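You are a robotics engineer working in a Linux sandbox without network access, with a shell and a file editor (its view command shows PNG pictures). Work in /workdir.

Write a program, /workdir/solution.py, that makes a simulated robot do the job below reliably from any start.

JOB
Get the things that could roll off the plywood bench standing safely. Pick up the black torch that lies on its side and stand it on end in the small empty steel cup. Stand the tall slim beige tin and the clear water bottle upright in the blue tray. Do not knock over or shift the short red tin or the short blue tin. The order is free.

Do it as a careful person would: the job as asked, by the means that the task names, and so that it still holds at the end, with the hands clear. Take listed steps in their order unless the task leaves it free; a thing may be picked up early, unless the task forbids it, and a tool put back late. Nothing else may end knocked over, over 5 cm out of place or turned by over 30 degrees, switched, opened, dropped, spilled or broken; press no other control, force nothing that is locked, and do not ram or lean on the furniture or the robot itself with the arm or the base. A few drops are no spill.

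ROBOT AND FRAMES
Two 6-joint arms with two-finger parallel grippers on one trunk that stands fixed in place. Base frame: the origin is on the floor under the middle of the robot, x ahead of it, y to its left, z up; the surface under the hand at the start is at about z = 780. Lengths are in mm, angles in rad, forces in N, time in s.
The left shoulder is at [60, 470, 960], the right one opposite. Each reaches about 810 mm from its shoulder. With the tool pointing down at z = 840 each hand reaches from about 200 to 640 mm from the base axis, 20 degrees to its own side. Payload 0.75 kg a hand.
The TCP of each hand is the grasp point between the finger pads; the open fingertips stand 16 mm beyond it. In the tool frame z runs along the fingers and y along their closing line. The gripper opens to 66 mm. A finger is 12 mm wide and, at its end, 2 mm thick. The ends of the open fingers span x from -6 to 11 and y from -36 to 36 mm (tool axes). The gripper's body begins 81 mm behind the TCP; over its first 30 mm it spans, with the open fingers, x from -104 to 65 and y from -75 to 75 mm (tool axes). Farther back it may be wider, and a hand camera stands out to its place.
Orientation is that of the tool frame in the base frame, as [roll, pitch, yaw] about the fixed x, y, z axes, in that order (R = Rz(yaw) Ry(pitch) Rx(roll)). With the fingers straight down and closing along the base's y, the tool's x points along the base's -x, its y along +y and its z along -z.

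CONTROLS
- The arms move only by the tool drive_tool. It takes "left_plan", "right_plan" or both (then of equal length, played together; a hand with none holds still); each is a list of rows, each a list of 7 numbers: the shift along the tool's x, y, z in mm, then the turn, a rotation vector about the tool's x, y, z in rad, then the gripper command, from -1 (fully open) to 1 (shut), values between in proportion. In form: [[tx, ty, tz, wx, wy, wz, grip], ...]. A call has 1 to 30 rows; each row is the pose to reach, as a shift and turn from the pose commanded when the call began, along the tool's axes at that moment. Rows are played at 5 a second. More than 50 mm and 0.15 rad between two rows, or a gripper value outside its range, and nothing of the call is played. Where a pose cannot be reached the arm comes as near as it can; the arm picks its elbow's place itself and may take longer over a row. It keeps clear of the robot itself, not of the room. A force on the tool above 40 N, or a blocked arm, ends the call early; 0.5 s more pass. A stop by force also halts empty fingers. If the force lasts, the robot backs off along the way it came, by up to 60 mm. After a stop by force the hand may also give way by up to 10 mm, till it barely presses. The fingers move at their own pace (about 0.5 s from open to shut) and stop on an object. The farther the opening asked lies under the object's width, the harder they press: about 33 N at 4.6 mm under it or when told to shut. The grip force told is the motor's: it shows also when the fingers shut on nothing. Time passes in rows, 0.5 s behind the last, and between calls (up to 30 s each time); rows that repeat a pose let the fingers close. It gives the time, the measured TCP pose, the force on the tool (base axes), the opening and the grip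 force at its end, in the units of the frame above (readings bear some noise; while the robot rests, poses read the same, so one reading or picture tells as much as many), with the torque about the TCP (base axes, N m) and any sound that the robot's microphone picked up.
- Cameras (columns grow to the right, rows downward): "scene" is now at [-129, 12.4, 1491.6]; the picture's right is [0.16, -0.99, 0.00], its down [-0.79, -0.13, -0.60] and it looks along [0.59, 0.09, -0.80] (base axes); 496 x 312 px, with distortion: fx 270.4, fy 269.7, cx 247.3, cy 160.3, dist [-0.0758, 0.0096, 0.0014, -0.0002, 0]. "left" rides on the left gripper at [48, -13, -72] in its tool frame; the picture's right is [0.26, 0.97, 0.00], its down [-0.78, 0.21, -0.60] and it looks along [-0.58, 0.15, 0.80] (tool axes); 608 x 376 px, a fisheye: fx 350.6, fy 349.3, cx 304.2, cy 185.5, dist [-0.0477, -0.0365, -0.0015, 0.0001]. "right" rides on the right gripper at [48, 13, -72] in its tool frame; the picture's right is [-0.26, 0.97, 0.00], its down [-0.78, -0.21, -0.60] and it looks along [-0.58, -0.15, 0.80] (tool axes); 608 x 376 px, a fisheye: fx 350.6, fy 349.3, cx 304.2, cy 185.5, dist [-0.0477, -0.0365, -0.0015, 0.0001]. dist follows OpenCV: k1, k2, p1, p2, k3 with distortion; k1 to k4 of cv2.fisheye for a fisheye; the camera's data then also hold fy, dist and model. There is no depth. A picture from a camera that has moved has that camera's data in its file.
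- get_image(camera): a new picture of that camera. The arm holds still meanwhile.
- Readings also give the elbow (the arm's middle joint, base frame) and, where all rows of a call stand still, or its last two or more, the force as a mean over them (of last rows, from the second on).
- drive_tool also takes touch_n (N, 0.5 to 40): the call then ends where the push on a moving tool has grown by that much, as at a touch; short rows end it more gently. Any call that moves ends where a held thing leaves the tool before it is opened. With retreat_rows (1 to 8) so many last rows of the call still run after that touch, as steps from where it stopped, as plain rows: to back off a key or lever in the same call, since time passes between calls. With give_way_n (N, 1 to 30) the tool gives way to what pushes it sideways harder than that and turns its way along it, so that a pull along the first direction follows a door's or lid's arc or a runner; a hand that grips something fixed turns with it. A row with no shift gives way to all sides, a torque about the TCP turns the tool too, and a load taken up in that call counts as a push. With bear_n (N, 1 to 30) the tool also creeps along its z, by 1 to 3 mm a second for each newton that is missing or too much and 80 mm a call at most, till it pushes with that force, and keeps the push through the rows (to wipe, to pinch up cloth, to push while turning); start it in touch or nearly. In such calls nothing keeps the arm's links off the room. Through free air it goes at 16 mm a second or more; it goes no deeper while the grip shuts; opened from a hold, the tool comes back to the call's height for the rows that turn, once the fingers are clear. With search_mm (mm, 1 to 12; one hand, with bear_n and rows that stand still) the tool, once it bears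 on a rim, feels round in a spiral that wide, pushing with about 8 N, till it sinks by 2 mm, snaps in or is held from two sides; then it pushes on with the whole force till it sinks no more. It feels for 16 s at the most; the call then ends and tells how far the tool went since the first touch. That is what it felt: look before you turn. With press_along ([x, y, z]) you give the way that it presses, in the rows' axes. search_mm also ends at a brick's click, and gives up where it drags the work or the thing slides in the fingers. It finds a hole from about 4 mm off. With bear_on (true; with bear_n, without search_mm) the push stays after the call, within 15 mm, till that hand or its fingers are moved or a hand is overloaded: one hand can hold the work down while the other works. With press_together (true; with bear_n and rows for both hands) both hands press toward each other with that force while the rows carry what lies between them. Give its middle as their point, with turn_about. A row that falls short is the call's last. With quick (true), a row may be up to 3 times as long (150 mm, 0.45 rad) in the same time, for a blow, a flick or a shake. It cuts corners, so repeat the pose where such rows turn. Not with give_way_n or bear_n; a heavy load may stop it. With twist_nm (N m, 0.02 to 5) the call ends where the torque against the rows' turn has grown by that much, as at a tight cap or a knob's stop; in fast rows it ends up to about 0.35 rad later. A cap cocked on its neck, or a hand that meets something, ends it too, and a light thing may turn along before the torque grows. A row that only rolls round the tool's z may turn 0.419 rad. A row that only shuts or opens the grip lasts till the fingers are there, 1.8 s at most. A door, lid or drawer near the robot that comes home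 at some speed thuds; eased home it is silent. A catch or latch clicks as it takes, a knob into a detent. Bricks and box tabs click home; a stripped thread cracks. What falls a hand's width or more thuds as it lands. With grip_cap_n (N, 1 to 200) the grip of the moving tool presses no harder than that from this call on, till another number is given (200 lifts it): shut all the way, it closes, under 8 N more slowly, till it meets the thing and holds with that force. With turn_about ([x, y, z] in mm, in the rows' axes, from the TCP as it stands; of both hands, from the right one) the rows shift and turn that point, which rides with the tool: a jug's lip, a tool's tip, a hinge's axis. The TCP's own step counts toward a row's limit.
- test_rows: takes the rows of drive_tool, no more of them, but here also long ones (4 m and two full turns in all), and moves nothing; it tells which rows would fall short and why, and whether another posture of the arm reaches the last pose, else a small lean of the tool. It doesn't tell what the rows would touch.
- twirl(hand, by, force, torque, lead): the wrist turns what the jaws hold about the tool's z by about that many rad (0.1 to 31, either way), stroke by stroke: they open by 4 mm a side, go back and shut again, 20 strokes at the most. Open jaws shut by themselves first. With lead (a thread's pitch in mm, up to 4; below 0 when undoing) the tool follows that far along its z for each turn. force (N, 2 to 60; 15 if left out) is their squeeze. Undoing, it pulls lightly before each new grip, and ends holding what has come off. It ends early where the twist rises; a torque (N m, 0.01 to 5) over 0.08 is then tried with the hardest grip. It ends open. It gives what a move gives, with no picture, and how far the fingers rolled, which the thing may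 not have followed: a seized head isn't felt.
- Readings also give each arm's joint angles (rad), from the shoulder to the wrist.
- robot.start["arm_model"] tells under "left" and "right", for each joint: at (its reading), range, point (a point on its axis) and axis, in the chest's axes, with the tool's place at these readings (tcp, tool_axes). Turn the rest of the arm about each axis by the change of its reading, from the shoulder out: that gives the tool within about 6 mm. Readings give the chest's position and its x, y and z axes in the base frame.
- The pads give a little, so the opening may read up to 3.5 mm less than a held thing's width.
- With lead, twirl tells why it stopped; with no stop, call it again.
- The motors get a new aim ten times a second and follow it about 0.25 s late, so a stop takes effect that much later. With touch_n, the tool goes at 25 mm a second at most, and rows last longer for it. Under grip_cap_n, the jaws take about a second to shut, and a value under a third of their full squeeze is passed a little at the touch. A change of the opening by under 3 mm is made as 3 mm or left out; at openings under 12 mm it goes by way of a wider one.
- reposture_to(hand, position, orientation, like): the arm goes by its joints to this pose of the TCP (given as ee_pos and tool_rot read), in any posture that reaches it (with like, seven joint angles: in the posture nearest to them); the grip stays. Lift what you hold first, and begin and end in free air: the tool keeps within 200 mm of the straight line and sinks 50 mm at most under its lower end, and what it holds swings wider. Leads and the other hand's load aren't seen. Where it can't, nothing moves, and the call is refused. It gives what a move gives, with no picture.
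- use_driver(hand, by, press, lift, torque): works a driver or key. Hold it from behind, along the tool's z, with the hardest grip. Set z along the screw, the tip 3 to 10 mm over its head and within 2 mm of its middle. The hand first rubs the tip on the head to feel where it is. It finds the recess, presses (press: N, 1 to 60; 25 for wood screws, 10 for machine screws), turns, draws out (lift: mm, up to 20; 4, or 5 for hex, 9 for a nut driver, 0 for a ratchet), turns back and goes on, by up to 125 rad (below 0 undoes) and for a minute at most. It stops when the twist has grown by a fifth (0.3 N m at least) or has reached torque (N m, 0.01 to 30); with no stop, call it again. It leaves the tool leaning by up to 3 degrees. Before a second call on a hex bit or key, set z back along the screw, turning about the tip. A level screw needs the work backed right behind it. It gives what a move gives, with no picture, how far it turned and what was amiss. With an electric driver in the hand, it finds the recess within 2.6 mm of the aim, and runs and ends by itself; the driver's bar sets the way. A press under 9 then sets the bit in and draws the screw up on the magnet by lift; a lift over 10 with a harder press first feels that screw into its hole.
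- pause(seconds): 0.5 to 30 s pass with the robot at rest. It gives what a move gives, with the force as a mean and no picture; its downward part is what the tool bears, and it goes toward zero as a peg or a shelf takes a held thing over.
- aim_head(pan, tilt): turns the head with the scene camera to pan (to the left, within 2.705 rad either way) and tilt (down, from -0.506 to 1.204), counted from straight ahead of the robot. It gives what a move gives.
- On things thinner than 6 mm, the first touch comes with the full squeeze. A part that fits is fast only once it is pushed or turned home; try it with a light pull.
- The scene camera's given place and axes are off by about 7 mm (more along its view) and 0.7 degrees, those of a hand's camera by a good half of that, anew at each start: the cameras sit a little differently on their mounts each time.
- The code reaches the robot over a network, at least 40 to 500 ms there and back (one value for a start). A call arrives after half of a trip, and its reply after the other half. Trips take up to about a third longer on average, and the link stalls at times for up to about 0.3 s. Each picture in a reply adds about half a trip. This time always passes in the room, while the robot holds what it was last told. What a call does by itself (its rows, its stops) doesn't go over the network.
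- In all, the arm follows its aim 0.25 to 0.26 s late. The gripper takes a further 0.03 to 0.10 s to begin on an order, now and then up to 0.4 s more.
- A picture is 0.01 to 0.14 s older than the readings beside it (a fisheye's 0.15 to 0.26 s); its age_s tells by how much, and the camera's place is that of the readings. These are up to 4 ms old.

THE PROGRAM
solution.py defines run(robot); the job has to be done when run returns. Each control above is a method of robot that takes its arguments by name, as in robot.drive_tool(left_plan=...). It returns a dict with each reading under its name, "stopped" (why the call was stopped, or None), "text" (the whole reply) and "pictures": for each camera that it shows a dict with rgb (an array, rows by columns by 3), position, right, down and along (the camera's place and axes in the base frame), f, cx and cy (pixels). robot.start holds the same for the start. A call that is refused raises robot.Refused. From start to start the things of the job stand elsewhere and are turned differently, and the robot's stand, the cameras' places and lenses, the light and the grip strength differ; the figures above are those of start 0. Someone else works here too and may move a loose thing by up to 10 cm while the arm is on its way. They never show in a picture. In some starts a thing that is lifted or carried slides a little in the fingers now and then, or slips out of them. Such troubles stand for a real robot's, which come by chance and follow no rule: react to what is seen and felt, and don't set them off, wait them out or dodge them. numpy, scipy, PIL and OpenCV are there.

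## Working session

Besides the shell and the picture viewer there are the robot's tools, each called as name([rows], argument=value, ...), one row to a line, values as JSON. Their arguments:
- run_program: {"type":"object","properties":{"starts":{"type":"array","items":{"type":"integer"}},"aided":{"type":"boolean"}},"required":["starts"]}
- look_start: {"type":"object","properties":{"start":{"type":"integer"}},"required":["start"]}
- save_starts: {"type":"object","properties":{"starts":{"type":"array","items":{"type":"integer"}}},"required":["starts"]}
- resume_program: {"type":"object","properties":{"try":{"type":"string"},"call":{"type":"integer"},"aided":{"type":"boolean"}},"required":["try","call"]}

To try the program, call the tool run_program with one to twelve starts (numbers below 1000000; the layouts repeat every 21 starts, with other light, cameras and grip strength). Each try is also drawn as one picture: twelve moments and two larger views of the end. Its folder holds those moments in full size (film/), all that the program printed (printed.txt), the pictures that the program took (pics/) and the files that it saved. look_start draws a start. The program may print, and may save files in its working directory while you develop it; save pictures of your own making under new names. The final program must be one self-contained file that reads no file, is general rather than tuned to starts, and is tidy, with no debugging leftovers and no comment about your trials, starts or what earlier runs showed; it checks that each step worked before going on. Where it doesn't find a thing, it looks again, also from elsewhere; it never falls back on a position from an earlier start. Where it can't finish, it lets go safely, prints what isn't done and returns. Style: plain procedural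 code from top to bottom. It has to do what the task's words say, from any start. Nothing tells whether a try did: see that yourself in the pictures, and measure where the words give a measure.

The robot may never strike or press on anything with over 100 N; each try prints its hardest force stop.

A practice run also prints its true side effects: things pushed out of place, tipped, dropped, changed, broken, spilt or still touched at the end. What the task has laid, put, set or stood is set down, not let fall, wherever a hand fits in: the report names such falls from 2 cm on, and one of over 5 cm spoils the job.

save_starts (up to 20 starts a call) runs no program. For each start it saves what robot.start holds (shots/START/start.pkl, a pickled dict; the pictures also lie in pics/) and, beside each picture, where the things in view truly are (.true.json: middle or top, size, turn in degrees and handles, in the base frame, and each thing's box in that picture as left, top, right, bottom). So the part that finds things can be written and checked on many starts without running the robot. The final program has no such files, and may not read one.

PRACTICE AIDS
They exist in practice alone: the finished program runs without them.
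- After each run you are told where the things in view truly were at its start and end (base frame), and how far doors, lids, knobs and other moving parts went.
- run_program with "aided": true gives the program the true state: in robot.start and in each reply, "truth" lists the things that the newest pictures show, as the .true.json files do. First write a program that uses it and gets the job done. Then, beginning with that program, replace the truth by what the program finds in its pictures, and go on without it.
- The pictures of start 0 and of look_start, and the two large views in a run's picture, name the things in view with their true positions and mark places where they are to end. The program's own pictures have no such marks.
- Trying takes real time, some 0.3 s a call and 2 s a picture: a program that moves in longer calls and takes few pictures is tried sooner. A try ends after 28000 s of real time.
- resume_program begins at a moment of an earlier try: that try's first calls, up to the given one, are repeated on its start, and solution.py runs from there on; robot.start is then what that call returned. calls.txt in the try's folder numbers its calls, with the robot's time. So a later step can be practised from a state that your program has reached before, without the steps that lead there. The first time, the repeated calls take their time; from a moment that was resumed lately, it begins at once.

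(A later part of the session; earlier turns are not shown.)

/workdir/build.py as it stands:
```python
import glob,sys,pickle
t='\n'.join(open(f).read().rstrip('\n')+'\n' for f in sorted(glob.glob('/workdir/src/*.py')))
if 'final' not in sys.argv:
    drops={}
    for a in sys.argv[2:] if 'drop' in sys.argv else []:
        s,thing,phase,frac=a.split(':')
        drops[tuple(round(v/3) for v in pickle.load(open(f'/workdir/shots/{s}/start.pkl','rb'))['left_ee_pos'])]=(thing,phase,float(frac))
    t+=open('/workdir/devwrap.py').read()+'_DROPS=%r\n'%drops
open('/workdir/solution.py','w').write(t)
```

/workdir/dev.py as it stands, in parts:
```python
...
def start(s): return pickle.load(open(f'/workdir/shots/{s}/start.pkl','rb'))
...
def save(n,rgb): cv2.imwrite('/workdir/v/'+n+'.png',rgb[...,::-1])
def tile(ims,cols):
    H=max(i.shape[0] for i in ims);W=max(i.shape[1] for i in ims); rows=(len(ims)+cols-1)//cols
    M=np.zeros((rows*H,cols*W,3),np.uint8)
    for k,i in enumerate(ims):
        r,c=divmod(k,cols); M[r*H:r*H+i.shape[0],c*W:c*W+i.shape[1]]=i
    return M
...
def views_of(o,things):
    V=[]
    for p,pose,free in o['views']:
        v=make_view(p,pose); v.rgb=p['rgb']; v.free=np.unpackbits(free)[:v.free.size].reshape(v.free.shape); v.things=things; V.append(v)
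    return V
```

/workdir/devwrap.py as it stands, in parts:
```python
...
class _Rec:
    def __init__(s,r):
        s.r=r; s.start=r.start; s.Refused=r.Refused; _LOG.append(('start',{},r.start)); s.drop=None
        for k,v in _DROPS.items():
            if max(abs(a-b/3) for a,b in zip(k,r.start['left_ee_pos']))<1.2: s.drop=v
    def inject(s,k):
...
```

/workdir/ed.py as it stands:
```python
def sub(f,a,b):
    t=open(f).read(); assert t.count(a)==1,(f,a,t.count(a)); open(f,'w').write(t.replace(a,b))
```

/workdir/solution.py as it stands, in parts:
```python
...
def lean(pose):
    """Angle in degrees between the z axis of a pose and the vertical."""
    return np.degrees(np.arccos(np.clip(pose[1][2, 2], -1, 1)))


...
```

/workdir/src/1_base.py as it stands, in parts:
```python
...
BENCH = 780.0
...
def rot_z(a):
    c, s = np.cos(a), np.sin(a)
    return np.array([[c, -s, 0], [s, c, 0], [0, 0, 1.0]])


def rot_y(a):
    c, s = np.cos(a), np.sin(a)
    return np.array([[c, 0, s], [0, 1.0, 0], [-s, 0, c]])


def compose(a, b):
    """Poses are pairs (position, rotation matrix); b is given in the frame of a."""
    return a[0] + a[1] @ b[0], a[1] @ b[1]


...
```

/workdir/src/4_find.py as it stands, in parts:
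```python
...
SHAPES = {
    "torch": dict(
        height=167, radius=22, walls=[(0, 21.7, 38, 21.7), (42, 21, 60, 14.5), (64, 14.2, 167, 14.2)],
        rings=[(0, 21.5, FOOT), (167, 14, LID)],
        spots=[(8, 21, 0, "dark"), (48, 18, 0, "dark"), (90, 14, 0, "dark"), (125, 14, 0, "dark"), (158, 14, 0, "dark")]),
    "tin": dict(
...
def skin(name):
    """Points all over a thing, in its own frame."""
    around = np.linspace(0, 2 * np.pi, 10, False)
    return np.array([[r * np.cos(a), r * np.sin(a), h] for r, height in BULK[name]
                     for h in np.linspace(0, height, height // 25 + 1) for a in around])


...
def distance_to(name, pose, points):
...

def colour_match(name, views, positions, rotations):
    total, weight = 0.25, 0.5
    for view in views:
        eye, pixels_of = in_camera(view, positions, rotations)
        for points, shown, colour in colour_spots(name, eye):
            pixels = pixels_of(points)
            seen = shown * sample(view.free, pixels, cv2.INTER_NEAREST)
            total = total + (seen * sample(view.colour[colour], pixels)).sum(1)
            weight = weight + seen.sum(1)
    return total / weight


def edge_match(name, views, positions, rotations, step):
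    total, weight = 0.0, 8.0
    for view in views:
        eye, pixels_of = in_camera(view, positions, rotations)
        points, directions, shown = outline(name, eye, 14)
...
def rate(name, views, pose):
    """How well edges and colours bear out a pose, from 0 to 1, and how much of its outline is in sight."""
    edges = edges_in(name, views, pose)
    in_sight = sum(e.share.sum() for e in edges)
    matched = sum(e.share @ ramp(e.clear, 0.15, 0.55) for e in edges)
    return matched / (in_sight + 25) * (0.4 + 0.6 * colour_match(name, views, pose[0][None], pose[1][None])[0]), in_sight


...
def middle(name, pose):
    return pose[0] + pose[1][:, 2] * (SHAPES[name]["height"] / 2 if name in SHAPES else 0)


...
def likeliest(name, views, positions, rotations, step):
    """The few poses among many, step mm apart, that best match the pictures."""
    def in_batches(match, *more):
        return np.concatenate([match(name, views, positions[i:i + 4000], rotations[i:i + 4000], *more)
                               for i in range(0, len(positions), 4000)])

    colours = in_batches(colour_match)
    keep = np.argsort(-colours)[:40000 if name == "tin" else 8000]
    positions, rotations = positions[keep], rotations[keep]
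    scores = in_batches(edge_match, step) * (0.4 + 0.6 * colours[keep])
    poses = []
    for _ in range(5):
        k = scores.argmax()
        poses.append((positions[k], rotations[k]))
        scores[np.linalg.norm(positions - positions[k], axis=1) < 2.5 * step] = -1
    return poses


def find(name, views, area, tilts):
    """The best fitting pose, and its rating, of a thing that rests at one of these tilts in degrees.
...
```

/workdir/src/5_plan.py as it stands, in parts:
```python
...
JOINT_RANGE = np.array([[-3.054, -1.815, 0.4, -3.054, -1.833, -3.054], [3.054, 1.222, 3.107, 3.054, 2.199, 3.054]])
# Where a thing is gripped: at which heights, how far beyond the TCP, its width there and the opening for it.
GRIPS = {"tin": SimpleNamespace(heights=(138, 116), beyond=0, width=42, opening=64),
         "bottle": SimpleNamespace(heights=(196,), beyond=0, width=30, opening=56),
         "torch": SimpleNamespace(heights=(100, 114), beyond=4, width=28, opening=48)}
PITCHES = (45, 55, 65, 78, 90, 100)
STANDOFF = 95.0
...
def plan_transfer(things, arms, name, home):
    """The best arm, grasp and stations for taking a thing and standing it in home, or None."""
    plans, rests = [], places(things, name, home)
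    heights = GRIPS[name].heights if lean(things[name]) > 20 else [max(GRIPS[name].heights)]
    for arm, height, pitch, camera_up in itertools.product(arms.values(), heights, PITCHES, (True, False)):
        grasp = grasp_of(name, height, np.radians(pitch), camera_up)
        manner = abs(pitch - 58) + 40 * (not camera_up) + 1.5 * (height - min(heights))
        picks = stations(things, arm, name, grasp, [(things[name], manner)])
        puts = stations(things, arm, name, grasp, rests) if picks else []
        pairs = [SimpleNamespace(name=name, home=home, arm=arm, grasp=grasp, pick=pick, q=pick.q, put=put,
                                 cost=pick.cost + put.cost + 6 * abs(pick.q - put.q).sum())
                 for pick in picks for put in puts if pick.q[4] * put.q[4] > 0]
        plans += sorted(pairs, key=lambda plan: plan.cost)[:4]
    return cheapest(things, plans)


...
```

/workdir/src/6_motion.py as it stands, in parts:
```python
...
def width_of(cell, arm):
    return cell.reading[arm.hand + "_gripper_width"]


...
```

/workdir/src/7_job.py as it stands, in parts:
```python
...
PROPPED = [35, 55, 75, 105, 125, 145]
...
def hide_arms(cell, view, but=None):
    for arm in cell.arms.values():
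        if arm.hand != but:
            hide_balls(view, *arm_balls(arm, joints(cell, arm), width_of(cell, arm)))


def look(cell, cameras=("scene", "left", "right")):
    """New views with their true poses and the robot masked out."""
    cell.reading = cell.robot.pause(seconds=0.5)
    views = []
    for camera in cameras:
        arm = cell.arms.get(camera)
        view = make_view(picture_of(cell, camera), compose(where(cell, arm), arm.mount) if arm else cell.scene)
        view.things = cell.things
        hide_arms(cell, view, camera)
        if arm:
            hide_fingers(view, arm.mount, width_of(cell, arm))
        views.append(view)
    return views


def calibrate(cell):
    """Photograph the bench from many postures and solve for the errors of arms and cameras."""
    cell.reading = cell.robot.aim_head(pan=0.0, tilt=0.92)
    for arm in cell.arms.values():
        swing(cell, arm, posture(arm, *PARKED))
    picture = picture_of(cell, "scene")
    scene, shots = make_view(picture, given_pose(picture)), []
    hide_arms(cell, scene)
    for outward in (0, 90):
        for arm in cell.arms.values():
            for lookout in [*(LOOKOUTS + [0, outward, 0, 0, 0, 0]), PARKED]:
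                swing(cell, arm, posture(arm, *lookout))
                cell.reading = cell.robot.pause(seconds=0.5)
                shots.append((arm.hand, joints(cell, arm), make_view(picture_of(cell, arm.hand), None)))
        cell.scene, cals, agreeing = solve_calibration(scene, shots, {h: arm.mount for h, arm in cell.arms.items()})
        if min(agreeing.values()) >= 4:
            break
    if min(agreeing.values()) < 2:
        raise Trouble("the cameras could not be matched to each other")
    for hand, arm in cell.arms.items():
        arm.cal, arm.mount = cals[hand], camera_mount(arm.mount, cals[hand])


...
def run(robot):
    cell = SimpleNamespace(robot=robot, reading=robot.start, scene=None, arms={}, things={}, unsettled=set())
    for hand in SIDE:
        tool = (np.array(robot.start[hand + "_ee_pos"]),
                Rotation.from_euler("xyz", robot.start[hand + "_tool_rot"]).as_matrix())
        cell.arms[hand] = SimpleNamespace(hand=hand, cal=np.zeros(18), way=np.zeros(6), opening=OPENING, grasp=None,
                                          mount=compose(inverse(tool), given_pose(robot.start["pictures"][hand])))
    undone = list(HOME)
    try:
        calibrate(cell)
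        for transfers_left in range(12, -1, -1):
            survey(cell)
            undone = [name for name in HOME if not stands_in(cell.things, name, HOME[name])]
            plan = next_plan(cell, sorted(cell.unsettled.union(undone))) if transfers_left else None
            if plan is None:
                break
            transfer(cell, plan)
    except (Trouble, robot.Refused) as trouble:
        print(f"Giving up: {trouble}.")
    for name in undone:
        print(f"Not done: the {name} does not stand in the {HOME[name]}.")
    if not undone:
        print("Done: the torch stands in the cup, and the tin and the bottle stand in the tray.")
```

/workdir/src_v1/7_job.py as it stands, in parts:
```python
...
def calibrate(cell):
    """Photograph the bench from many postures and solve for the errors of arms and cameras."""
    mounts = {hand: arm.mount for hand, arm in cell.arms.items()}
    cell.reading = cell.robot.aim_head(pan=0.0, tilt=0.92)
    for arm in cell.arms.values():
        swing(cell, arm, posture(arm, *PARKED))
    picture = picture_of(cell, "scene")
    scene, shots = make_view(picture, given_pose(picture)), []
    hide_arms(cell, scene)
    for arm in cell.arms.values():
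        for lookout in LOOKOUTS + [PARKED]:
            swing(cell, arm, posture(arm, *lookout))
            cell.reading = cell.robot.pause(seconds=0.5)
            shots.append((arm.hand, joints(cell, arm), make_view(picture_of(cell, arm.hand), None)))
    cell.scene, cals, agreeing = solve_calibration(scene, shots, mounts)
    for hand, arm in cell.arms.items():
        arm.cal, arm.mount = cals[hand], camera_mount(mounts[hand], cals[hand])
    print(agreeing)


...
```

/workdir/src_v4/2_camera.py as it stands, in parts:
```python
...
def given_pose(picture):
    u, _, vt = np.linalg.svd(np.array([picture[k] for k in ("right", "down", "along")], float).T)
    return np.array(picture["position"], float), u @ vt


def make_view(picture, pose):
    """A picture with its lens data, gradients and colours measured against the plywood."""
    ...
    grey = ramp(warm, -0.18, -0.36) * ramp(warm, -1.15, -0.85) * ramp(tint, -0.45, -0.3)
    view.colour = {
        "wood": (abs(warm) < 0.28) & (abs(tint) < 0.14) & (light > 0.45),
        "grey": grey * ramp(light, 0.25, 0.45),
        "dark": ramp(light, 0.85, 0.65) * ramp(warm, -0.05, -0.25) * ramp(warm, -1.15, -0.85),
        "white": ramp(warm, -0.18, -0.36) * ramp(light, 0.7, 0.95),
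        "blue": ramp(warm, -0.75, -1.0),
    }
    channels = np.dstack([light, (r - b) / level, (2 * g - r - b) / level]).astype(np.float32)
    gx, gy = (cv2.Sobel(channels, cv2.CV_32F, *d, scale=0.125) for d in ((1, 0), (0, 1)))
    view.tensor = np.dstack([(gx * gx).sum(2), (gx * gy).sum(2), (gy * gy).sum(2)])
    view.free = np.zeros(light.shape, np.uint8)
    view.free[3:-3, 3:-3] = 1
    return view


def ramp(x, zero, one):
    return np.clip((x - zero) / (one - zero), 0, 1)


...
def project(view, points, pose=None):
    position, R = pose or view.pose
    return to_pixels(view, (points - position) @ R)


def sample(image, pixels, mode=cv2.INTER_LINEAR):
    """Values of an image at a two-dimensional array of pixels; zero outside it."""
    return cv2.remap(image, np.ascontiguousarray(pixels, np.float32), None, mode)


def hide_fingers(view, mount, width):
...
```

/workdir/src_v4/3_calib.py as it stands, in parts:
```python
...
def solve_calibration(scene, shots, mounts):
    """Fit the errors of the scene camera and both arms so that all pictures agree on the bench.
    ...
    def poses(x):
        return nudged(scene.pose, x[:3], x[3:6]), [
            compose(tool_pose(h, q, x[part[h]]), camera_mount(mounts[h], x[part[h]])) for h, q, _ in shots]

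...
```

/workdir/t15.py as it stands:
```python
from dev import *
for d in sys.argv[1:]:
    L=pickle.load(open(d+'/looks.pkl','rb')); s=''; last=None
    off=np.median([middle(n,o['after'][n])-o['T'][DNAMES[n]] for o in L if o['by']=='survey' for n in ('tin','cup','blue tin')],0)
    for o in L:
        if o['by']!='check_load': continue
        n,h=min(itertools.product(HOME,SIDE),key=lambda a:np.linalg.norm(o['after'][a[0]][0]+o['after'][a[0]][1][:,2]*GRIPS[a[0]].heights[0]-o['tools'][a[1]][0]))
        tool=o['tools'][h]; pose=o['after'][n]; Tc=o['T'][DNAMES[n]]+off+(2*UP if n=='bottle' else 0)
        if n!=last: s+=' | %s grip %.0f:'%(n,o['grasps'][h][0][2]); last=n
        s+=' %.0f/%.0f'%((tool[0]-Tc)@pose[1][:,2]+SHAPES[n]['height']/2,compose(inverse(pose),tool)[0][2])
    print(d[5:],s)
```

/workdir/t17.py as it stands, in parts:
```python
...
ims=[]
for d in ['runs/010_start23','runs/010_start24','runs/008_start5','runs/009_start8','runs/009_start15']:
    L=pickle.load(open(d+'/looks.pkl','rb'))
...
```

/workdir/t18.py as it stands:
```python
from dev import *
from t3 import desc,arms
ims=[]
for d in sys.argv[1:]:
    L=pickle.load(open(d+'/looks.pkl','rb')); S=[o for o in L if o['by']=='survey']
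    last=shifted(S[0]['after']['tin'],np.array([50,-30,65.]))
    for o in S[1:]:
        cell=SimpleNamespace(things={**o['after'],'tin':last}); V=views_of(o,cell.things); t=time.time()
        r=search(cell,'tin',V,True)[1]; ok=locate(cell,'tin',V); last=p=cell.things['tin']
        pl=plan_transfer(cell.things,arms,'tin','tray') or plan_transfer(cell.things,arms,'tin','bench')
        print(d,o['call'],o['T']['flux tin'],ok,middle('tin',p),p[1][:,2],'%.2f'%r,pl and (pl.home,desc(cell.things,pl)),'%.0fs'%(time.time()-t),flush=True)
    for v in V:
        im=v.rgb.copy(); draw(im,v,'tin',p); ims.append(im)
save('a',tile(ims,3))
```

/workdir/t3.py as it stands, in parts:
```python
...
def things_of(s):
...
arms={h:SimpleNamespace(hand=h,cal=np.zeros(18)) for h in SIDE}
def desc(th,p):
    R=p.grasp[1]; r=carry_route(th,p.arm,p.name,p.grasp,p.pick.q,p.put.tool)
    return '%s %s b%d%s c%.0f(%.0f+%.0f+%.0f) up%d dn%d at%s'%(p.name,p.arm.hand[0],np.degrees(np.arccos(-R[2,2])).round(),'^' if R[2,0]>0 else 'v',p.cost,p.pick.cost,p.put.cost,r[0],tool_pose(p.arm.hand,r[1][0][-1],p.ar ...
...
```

```bash
cd /workdir; export OMP_NUM_THREADS=1; cat > t19.py <<'EOF'
from dev import *
ims=[]
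for d,mid,ax in (('runs/010_start23',[484,-57,826],None),('runs/010_start24',[381,-77,802],None)):
    L=pickle.load(open(d+'/looks.pkl','rb')); S=[o for o in L if o['by']=='survey']
    V0=views_of(S[0],S[0]['after'])
    for o in S[1:]:
        th=dict(o['after']); V=views_of(o,th)
        for tilts in ([90],PROPPED):
            p,r=find('tin',V,np.repeat(mid[:2],2)+[-30,30,-30,30],tilts)
            print(d,o['call'],tilts[0],middle('tin',p),p[1][:,2],'%.2f'%r,'col %.2f'%colour_match('tin',V,p[0][None],p[1][None])[0],[round(float(rate('tin',[v],p)[0]),2) for v in V])
    a,b=[cv2.GaussianBlur(v.rgb.astype(np.float32),(0,0),0.9)+6 for v in (V0[0],V[0])]
    a=a/a.mean(2,keepdims=True)*V0[0].light[...,None]; b=b/b.mean(2,keepdims=True)*V[0].light[...,None]
    ims+=[cv2.resize(np.clip(x*800,0,255).astype(np.uint8),None,fx=1.5,fy=1.5) for x in (abs(a-b),np.dstack([abs(V0[0].light-V[0].light)]*3))]
save('a',tile(ims,2))
EOF
python3 t19.py
```

```text
runs/010_start23 93 90 [495.97 -32.48 798.98] [-0.98 -0.21  0.01] 0.42 col 0.88 [0.23, 0.2, 0.46]
runs/010_start23 93 35 [486.11 -58.14 825.23] [ 0.96 -0.07  0.28] 0.44 col 0.38 [0.29, 0.43, 0.47]
runs/010_start23 147 90 [495.55 -33.11 799.2 ] [-0.98 -0.22  0.01] 0.41 col 0.91 [0.2, 0.23, 0.44]
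runs/010_start23 147 35 [486.27 -58.8  825.34] [ 0.96 -0.06  0.28] 0.44 col 0.40 [0.29, 0.41, 0.46]
runs/010_start23 165 90 [497.54 -32.82 797.86] [-0.98 -0.2  -0.  ] 0.40 col 0.89 [0.19, 0.2, 0.44]
runs/010_start23 165 35 [485.98 -59.07 824.46] [-0.96  0.06 -0.28] 0.39 col 0.29 [0.25, 0.41, 0.47]
runs/010_start23 227 90 [495.18 -40.35 803.75] [-0.99 -0.16 -0.02] 0.42 col 0.92 [0.26, 0.09, 0.55]
runs/010_start23 227 35 [486.57 -59.82 824.94] [-0.96  0.07 -0.28] 0.42 col 0.37 [0.28, 0.4, 0.45]
runs/010_start24 97 90 [404.73 -71.98 801.81] [-0.97 -0.22 -0.05] 0.39 col 0.72 [0.28, 0.19, 0.27]
runs/010_start24 97 35 [375.6  -74.48 823.39] [ 0.95  0.17 -0.25] 0.36 col 0.90 [0.33, 0.18, 0.2]
runs/010_start24 146 90 [405.07 -70.7  801.76] [0.97 0.22 0.05] 0.38 col 0.69 [0.31, 0.18, 0.31]
runs/010_start24 146 35 [376.35 -73.58 824.22] [ 0.95  0.17 -0.26] 0.34 col 0.90 [0.39, 0.16, 0.16]
runs/010_start24 159 90 [405.34 -71.75 801.09] [-0.97 -0.22 -0.05] 0.39 col 0.69 [0.28, 0.21, 0.31]
runs/010_start24 159 35 [376.6  -74.28 822.46] [ 0.95  0.17 -0.25] 0.35 col 0.92 [0.38, 0.17, 0.16]
runs/010_start24 210 90 [405.67 -70.27 800.93] [0.97 0.22 0.05] 0.39 col 0.68 [0.29, 0.21, 0.32]
runs/010_start24 210 35 [377.18 -73.99 822.77] [ 0.95  0.17 -0.26] 0.33 col 0.90 [0.36, 0.17, 0.15]
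```

View /workdir/v/a.png

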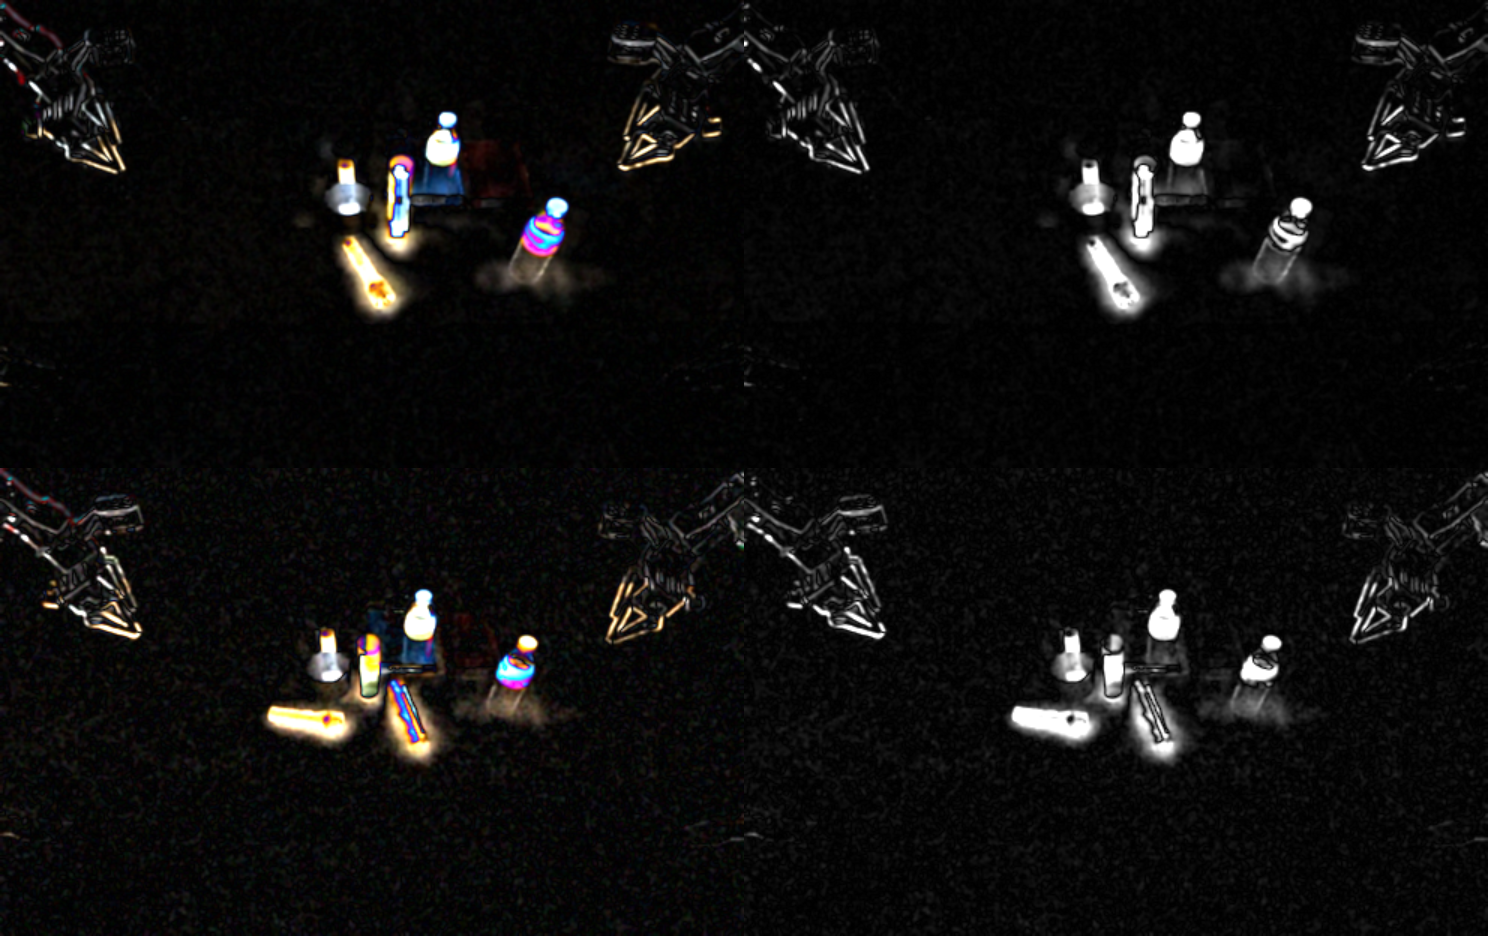

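```bash
cd /workdir; export OMP_NUM_THREADS=1; python3 - <<'EOF'
from ed import sub
sub('src/2_camera.py','''    channels = np.dstack([light, (r - b) / level, (2 * g - r - b) / level]).astype(np.float32)
    gx, gy = (cv2.Sobel(channels, cv2.CV_32F, *d, scale=0.125) for d in ((1, 0), (0, 1)))
''','''    view.channels = np.dstack([light, (r - b) / level, (2 * g - r - b) / level]).astype(np.float32)
    gx, gy = (cv2.Sobel(view.channels, cv2.CV_32F, *d, scale=0.125) for d in ((1, 0), (0, 1)))
''')
sub('src/2_camera.py','''def ramp(''','''def mark_changes(view, earlier):
    difference = abs(view.channels - earlier.channels).sum(2)
    view.changed = ramp(cv2.GaussianBlur(difference, (0, 0), 1.0), 0.12, 0.3)


def ramp(''')
sub('src/4_find.py','''def colour_match(name, views, positions, rotations):
''','''def newly_covered(name, scene, positions, rotations):
    """How much of a thing would lie where the scene picture has changed since the start."""
    heights = np.linspace(5, SHAPES[name]["height"] - 5, 10)[:, None]
    pixels = project(scene, positions[:, None] + rotations[:, None, :, 2] * heights)
    seen = sample(scene.free, pixels, cv2.INTER_NEAREST)
    return (0.5 + (seen * sample(scene.changed, pixels)).sum(1)) / (0.5 + seen.sum(1))


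def colour_match(name, views, positions, rotations):
    """How well the colours fit many poses. A fallen tin mirrors the bench, so it goes by what has changed."""
''')
sub('src/4_find.py','''            weight = weight + seen.sum(1)
    return total / weight


def edge_match''','''            weight = weight + seen.sum(1)
    if name != "tin":
        return total / weight
    fallen = 0.75 * (rotations[:, 2, 2] < 0.9)
    return (1 - fallen) * total / weight + fallen * newly_covered(name, views[0], positions, rotations)


def edge_match''')
sub('src/4_find.py','''[:40000 if name == "tin" else 8000]''','''[:16000 if name == "tin" else 8000]''')
sub('src/7_job.py','''            hide_fingers(view, arm.mount, width_of(cell, arm))
        views.append(view)''','''            hide_fingers(view, arm.mount, width_of(cell, arm))
        else:
            mark_changes(view, cell.first_view)
        views.append(view)''')
sub('src/7_job.py','''    scene, shots = make_view(picture, given_pose(picture)), []
    hide_arms(cell, scene)
''','''    cell.first_view, shots = make_view(picture, given_pose(picture)), []
    hide_arms(cell, cell.first_view)
''')
sub('src/7_job.py','''        cell.scene, cals, agreeing = solve_calibration(scene, shots, {h: arm.mount for h, arm in cell.arms.items()})
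''','''        mounts = {hand: arm.mount for hand, arm in cell.arms.items()}
        cell.scene, cals, agreeing = solve_calibration(cell.first_view, shots, mounts)
''')
sub('src/7_job.py','scene=None, arms={}','scene=None, first_view=None,\n                           arms={}')
sub('dev.py','''V.append(v)
    return V''','''V.append(v)
    if not V[0].fisheye: mark_changes(V[0],make_view(o['first'],None) if 'first' in o else V[0])
    return V
def looks(d):
    L=pickle.load(open(d+'/looks.pkl','rb'))
    for o in L: o['first']=L[0]['views'][0][0]
    return L''')
import re
for f in ('t7.py','t11.py','t18.py','t19.py'):
    t=open(f).read().replace("pickle.load(open(d+'/looks.pkl','rb'))","looks(d)"); open(f,'w').write(t)
EOF
(python3 t19.py > v/o1.txt 2>&1 &); python3 t18.py runs/010_start23 runs/010_start24; cat v/o1.txt
```

```text
runs/010_start23 93 [484. -57. 826.] True [486.1  -58.1  825.19] [-0.96  0.07 -0.28] 0.58 ('tray', 'tin r b55^ c121(49+0+52) up63 dn64 at[-55.  47.] e1.07') 17s
runs/010_start23 147 [484. -57. 826.] True [486.24 -58.79 825.37] [-0.96  0.06 -0.28] 0.66 ('tray', 'tin r b65^ c260(52+109+74) up63 dn100 at[-82.  47.] e0.91') 7s
runs/010_start23 165 [484. -57. 826.] True [485.94 -59.04 824.52] [-0.96  0.06 -0.28] 0.65 ('tray', 'tin r b65^ c260(52+109+73) up64 dn100 at[-82.  47.] e0.91') 7s
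runs/010_start23 227 [484. -57. 826.] True [486.47 -59.83 824.99] [-0.96  0.07 -0.28] 0.65 ('tray', 'tin r b65^ c258(53+107+73) up64 dn100 at[-82.  47.] e0.92') 8s
runs/010_start24 97 [381. -77. 802.] True [378.26 -78.23 800.73] [-0.96 -0.26  0.  ] 0.53 ('tray', 'tin r b55^ c89(3+2+62) up65 dn65 at[-54.  47.] e1.11') 7s
runs/010_start24 146 [381. -77. 802.] True [379.11 -76.97 800.61] [-0.96 -0.27  0.01] 0.59 ('tray', 'tin r b65^ c276(7+163+77) up65 dn99 at[-81.  48.] e1.00') 8s
runs/010_start24 159 [381. -77. 802.] True [379.12 -78.06 800.18] [-0.96 -0.26  0.01] 0.61 ('tray', 'tin r b65^ c287(7+175+76) up66 dn100 at[-81.  48.] e1.00') 9s
runs/010_start24 210 [381. -77. 802.] True [379.29 -75.88 799.19] [-0.97 -0.26 -0.  ] 0.59 ('tray', 'tin r b65^ c278(7+164+78) up67 dn100 at[-81.  48.] e0.99') 9s
Traceback (most recent call last):
  File "/workdir/t19.py", line 10, in <module>
    print(d,o['call'],tilts[0],middle('tin',p),p[1][:,2],'%.2f'%r,'col %.2f'%colour_match('tin',V,p[0][None],p[1][None])[0],[round(float(rate('tin',[v],p)[0]),2) for v in V])
                                                                                                                                         ~~~~^^^^^^^^^^^^^
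  File "/workdir/src/4_find.py", line 239, in rate
    return matched / (in_sight + 25) * (0.4 + 0.6 * colour_match(name, views, pose[0][None], pose[1][None])[0]), in_sight
                                                    ~~~~~~~~~~~~^^^^^^^^^^^^^^^^^^^^^^^^^^^^^^^^^^^^^^^^^^^
  File "/workdir/src/4_find.py", line 172, in colour_match
    return (1 - fallen) * total / weight + fallen * newly_covered(name, views[0], positions, rotations)
                                                    ~~~~~~~~~~~~~^^^^^^^^^^^^^^^^^^^^^^^^^^^^^^^^^^^^^^
  File "/workdir/src/4_find.py", line 156, in newly_covered
    return (0.5 + (seen * sample(scene.changed, pixels)).sum(1)) / (0.5 + seen.sum(1))
                                 ^^^^^^^^^^^^^
AttributeError: 'types.SimpleNamespace' object has no attribute 'changed'. Did you mean: 'channels'?
```

```bash
cd /workdir; export OMP_NUM_THREADS=1; cat > t20.py <<'EOF'
from t3 import *
seed=int(sys.argv[1]); rng=np.random.default_rng(seed); out=[]
for k in range(int(sys.argv[2])):
    s=rng.integers(21); th=things_of(s); side=rng.choice([-1,1])
    th['tin']=(th['tray'][0]+th['tray'][1]@[-82,47*side,3],np.eye(3)); th['bottle']=(th['tray'][0]+th['tray'][1]@[-71,-36*side,3],np.eye(3))
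    if th['tin'][0][0]>th['tray'][0][0]: 
        th['tin']=(th['tray'][0]+th['tray'][1]@[82,47*side,3],np.eye(3)); th['bottle']=(th['tray'][0]+th['tray'][1]@[71,-36*side,3],np.eye(3))
    m0=middle('torch',th['torch'])
    while True:
        a=rng.uniform(0,2*np.pi); m=m0+rng.uniform(30,130)*np.array([np.cos(a),np.sin(a),0]); yaw=rng.uniform(-np.pi,np.pi)
        p=compose((np.r_[m[:2],BENCH],rot_z(yaw)),(np.array([-83.5,0,24.2]),rot_y(np.radians(93.3))))
        P=p[0]+skin('torch')@p[1].T
        room=min(distance_to(n,q,P).min() for n,q in th.items() if n!='torch')
        if room>0 and m[0]>232 and P[:,0].max()<525: break
    th['torch']=p; t=time.time()
    pl=plan_transfer(th,arms,'torch','cup') or plan_transfer(th,arms,'torch','bench')
    out.append((s,th,pl and (pl.home,pl.cost),room))
    print(k,s,m[:2].round(),'yaw %d room %d'%(np.degrees(yaw),room),pl and (pl.home+' '+desc(th,pl)),flush=True)
pickle.dump(out,open('v/mc%d.pkl'%seed,'wb'))
EOF
(timeout 560 python3 t20.py 1 75 > v/o1.txt 2>&1 &); timeout 560 python3 t20.py 2 75 > v/o2.txt 2>&1; sleep 10; cat v/o1.txt v/o2.txt | wc -l; cat v/o1.txt v/o2.txt | grep -v "cup torch"; cat v/o1.txt v/o2.txt | grep -o " c[0-9]*" | tr -d ' c' | sort -n | tr '\n' ' '
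```

```text
150
7 9 [416.  23.] yaw 3 room 9 None
56 16 [328. 170.] yaw 21 room 11 None
9 12 [428.  62.] yaw -41 room 0 bench torch l b100v c578(284+169+87) up130 dn65 at[-160.  -40.] e0.90
                                                                                                                                                   104 105 105 105 105 105 106 106 107 107 107 107 107 107 107 108 108 108 109 109 110 110 110 111 111 112 113 113 114 114 114 115 115 115 115 115 116 117 118 118 118 119 119 119 120 120 121 122 123 124 125 125 126 126 128 128 129 130 131 132 132 133 133 133 133 133 134 134 135 135 135 135 137 140 140 141 142 143 144 147 151 152 153 155 157 158 159 162 162 164 166 166 170 171 174 175 177 179 180 182 183 183 183 185 187 187 190 190 191 194 194 196 197 197 197 199 199 200 202 205 208 208 210 212 218 220 222 225 230 232 232 233 234 262 290 299 301 311 344 352 362 400 423 442 464 474 578 814 
```

```bash
cd /workdir; export OMP_NUM_THREADS=1; cat > t21.py <<'EOF'
from t3 import *
C=[c for f in (1,2) for c in pickle.load(open('v/mc%d.pkl'%f,'rb')) if c[2] is None or c[2][1]>340]
for s,th,r,room in C[int(sys.argv[1])::2]:
    P=th['torch'][0]+skin('torch')@th['torch'][1].T
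    near=min((distance_to(n,q,P).min(),n) for n,q in th.items() if n!='torch')
    print(s,middle('torch',th['torch']).round(),th['torch'][1][:,2],r,near[1],round(near[0]))
    for hs,op in (((100,114),42),((100,114,132,150),48),((100,114,132,150),42)):
        GRIPS['torch'].heights=hs; GRIPS['torch'].opening=op
        for home in ('cup','bench'):
            pl=plan_transfer(th,arms,'torch',home)
            print('    ',hs,op,home,pl and (round(pl.grasp[0][2]),desc(th,pl)),flush=True)
EOF
(timeout 570 python3 t21.py 0 > v/o1.txt 2>&1 &); timeout 570 python3 t21.py 1 > v/o2.txt 2>&1; while pgrep -f t21.py >/dev/null; do sleep 2; done; cat v/o1.txt v/o2.txt | sed 's/ at\[.*\]//; s/np.float64//'
```

```text
9 [416.  23. 799.] [ 1.    0.07 -0.06] None cup 10
     (100, 114) 42 cup None
     (100, 114) 42 bench None
     (100, 114, 132, 150) 48 cup None
     (100, 114, 132, 150) 48 bench None
     (100, 114, 132, 150) 42 cup None
     (100, 114, 132, 150) 42 bench None
16 [328. 170. 799.] [ 0.93  0.37 -0.06] None cup 11
     (100, 114) 42 cup None
     (100, 114) 42 bench None
     (100, 114, 132, 150) 48 cup (152, 'torch l b65^ c640(526+0+92) up100 dn130 e1.38')
     (100, 114, 132, 150) 48 bench (152, 'torch l b65^ c636(526+2+82) up100 dn100 e1.28')
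     (100, 114, 132, 150) 42 cup (152, 'torch l b65^ c465(351+0+92) up100 dn130 e1.38')
     (100, 114, 132, 150) 42 bench (152, 'torch l b65^ c461(351+2+82) up100 dn100 e1.28')
19 [339.  46. 799.] [ 0.64  0.77 -0.06] ('cup', (442.18447869494184)) cup 2
     (100, 114) 42 cup (100, 'torch l b90v c453(216+68+119) up100 dn100 e1.51')
     (100, 114) 42 bench (100, 'torch l b90v c398(216+15+118) up100 dn100 e1.51')
     (100, 114, 132, 150) 48 cup (99, 'torch l b100v c442(202+97+110) up100 dn130 e1.45')
     (100, 114, 132, 150) 48 bench (100, 'torch l b90v c417(235+15+118) up100 dn100 e1.51')
     (100, 114, 132, 150) 42 cup (100, 'torch l b90v c453(216+68+119) up100 dn100 e1.51')
     (100, 114, 132, 150) 42 bench (100, 'torch l b90v c398(216+15+118) up100 dn100 e1.51')
12 [428.  62. 799.] [ 0.75 -0.66 -0.06] ('bench', (578.1447219372288)) cup 0
     (100, 114) 42 cup None
     (100, 114) 42 bench (99, 'torch l b100v c784(489+169+87) up130 dn65 e0.90')
     (100, 114, 132, 150) 48 cup None
     (100, 114, 132, 150) 48 bench (99, 'torch l b100v c578(284+169+87) up130 dn65 e0.90')
     (100, 114, 132, 150) 42 cup None
     (100, 114, 132, 150) 42 bench (99, 'torch l b100v c784(489+169+87) up130 dn65 e0.90')
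16 [361.  98. 799.] [-1.   -0.08 -0.06] ('cup', (352.1421054524599)) cup 2
     (100, 114) 42 cup (116, 'torch l b65^ c381(256+0+98) up130 dn100 e1.67')
     (100, 114) 42 bench (116, 'torch r b65^ c384(272+2+86) up130 dn65 e0.91')
     (100, 114, 132, 150) 48 cup (134, 'torch l b65^ c190(75+0+90) up100 dn100 e1.50')
     (100, 114, 132, 150) 48 bench (134, 'torch l b55^ c198(93+0+81) up100 dn65 e1.41')
     (100, 114, 132, 150) 42 cup (134, 'torch l b65^ c191(76+0+90) up100 dn100 e1.50')
     (100, 114, 132, 150) 42 bench (134, 'torch l b55^ c198(93+0+81) up100 dn65 e1.41')
16 [320. 192. 799.] [ 0.94 -0.35 -0.06] ('cup', (464.1326393447349)) cup 1
     (100, 114) 42 cup (100, 'torch l b90v c480(309+39+100) up130 dn100 e1.79')
     (100, 114) 42 bench (100, 'torch l b90v c523(309+81+93) up130 dn65 e1.36')
     (100, 114, 132, 150) 48 cup (151, 'torch l b78v c428(299+0+104) up130 dn130 e1.25')
     (100, 114, 132, 150) 48 bench (151, 'torch l b78v c403(299+0+78) up130 dn64 e1.29')
     (100, 114, 132, 150) 42 cup (100, 'torch l b90v c480(309+39+100) up130 dn100 e1.79')
     (100, 114, 132, 150) 42 bench (151, 'torch l b78v c486(382+0+78) up130 dn64 e1.29')
20 [401. 215. 799.] [ 0.41  0.91 -0.06] ('cup', (344.0864726210351)) blue tin 16
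     (100, 114) 42 cup (102, 'torch l b65^ c310(190+2+88) up65 dn130 e1.75')
     (100, 114) 42 bench (102, 'torch l b65^ c270(190+0+52) up65 dn65 e1.72')
     (100, 114, 132, 150) 48 cup (101, 'torch l b78v c344(216+9+88) up65 dn130 e1.71')
     (100, 114, 132, 150) 48 bench (101, 'torch l b78v c317(216+1+62) up65 dn65 e1.77')
     (100, 114, 132, 150) 42 cup (102, 'torch l b65^ c310(190+2+88) up65 dn130 e1.75')
     (100, 114, 132, 150) 42 bench (102, 'torch l b65^ c270(190+0+52) up65 dn65 e1.72')
3 [409. 209. 799.] [ 0.93 -0.37 -0.06] ('cup', (422.71726921777565)) cup 14
     (100, 114) 42 cup (100, 'torch l b90v c416(176+85+113) up100 dn129 e1.43')
     (100, 114) 42 bench (100, 'torch l b90v c297(176+17+67) up100 dn65 e1.43')
     (100, 114, 132, 150) 48 cup (100, 'torch l b90v c423(187+81+113) up100 dn129 e1.43')
     (100, 114, 132, 150) 48 bench (100, 'torch l b90v c309(187+17+67) up100 dn65 e1.43')
     (100, 114, 132, 150) 42 cup (100, 'torch l b90v c416(176+85+113) up100 dn129 e1.43')
     (100, 114, 132, 150) 42 bench (100, 'torch l b90v c297(176+17+67) up100 dn65 e1.43')
12 [420.  62. 799.] [ 0.41 -0.91 -0.06] ('cup', (473.9395182482955)) cup 3
     (100, 114) 42 cup (116, 'torch r b65^ c385(237+6+112) up100 dn100 e0.96')
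     (100, 114) 42 bench (116, 'torch r b55^ c338(248+1+67) up100 dn65 e1.04')
     (100, 114, 132, 150) 48 cup (134, 'torch r b65^ c268(134+5+112) up100 dn99 e0.94')
     (100, 114, 132, 150) 48 bench (134, 'torch r b65^ c224(134+3+66) up100 dn65 e1.00')
     (100, 114, 132, 150) 42 cup (134, 'torch r b65^ c261(127+5+112) up100 dn99 e0.94')
     (100, 114, 132, 150) 42 bench (134, 'torch r b65^ c217(127+3+66) up100 dn65 e1.00')
13 [428. -13. 799.] [ 0.89  0.45 -0.06] ('cup', (813.8712617554787)) tray 11
     (100, 114) 42 cup (100, 'torch l b90v c775(472+135+142) up65 dn130 e0.77')
     (100, 114) 42 bench (99, 'torch l b100v c632(278+169+136) up65 dn100 e0.85')
     (100, 114, 132, 150) 48 cup (100, 'torch l b90v c814(511+135+142) up65 dn130 e0.77')
     (100, 114, 132, 150) 48 bench (99, 'torch l b100v c638(284+169+136) up65 dn100 e0.85')
     (100, 114, 132, 150) 42 cup (100, 'torch l b90v c775(472+135+142) up65 dn130 e0.77')
     (100, 114, 132, 150) 42 bench (99, 'torch l b100v c632(278+169+136) up65 dn100 e0.85')
8 [377.  83. 799.] [ 0.63 -0.78 -0.06] ('cup', (399.88770399748466)) cup 27
     (100, 114) 42 cup (114, 'torch l b90v c362(224+24+87) up65 dn130 e1.04')
     (100, 114) 42 bench (100, 'torch l b90v c280(173+17+52) up65 dn65 e1.14')
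     (100, 114, 132, 150) 48 cup (114, 'torch l b90v c400(262+24+87) up65 dn130 e1.04')
     (100, 114, 132, 150) 48 bench (100, 'torch l b90v c297(190+17+52) up65 dn65 e1.14')
     (100, 114, 132, 150) 42 cup (114, 'torch l b90v c362(224+24+87) up65 dn130 e1.04')
     (100, 114, 132, 150) 42 bench (100, 'torch l b90v c280(173+17+52) up65 dn65 e1.14')
17 [364.  55. 799.] [ 0.99 -0.11 -0.06] ('cup', (361.8266804817614)) cup 1
     (100, 114) 42 cup (100, 'torch l b90v c361(120+85+110) up100 dn100 e1.04')
     (100, 114) 42 bench (100, 'torch l b90v c247(120+19+66) up100 dn64 e1.04')
     (100, 114, 132, 150) 48 cup (100, 'torch l b90v c362(125+81+110) up100 dn100 e1.04')
     (100, 114, 132, 150) 48 bench (100, 'torch l b90v c252(125+19+66) up100 dn64 e1.04')
     (100, 114, 132, 150) 42 cup (100, 'torch l b90v c361(120+85+110) up100 dn100 e1.04')
     (100, 114, 132, 150) 42 bench (100, 'torch l b90v c247(120+19+66) up100 dn64 e1.04')
```

```bash
cd /workdir; export OMP_NUM_THREADS=1; python3 - <<'EOF'
from ed import sub
sub('src/5_plan.py','''# Where a thing is gripped: at which heights, how far beyond the TCP, its width there and the opening for it.
GRIPS = {"tin": SimpleNamespace(heights=(138, 116), beyond=0, width=42, opening=64),
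         "bottle": SimpleNamespace(heights=(196,), beyond=0, width=30, opening=56),
         "torch": SimpleNamespace(heights=(100, 114), beyond=4, width=28, opening=48)}
''','''# How far from its foot a thing is gripped when standing or lying, how far its axis is then beyond the TCP,
# its width there, and the opening with which the fingers come to it.
GRIPS = {"tin": SimpleNamespace(standing=[138], lying=[116, 138], beyond=0, width=42, opening=64),
         "bottle": SimpleNamespace(standing=[196], lying=[196], beyond=0, width=30, opening=56),
         "torch": SimpleNamespace(standing=[114], lying=[100, 114, 132, 150], beyond=4, width=28, opening=48)}
''')
sub('src/5_plan.py','''GRIPS[name].heights if lean(things[name]) > 20 else [max(GRIPS[name].heights)]''','''GRIPS[name].lying if lean(things[name]) > 20 else GRIPS[name].standing''')
sub('src/5_plan.py','''1.5 * (height - min(heights))''','''(height - heights[0]) ** 2 / 10''')
sub('src/4_find.py','''    """How well the colours fit many poses. A fallen tin mirrors the bench, so it goes by what has changed."""
''','''    """How well the colours fit many poses.

    A fallen tin mirrors the bench, so it goes by the changes in the first view, the scene camera's.
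    """
''')
for f in ('t11.py','t14.py','t15.py'):
    t=open(f).read().replace(".heights[0]",".standing[0]"); open(f,'w').write(t)
sub('build.py',"""tuple(round(v/3) for v in pickle.load(open(f'/workdir/shots/{s}/start.pkl','rb'))['left_ee_pos'])""","""tuple(np.array(pickle.load(open(f'/workdir/shots/{s}/start.pkl','rb'))['pictures']['scene']['position']).tolist())""")
sub('build.py','import glob,sys,pickle','import glob,sys,pickle,numpy as np')
sub('devwrap.py',"""max(abs(a-b/3) for a,b in zip(k,r.start['left_ee_pos']))<1.2""","""max(abs(a-b) for a,b in zip(k,r.start['pictures']['scene']['position']))<0.6""")
EOF
python3 build.py drop 23:tin:across:1.0 24:tin:across:0.4 27:torch:across:0.8 28:torch:across:1.0 29:torch:across:0.65 31:bottle:across:0.65; tail -1 solution.py
```

```text
_DROPS={(-131.9, -21.3, 1490.5): ('tin', 'across', 1.0), (-131.1, -9.0, 1488.5): ('tin', 'across', 0.4), (-123.0, 9.6, 1499.2): ('torch', 'across', 0.8), (-124.7, -12.8, 1497.4): ('torch', 'across', 1.0), (-128.4, -3.2, 1491.2): ('torch', 'across', 0.65), (-118.2, 7.9, 1506.9): ('bottle', 'across', 0.65)}
```

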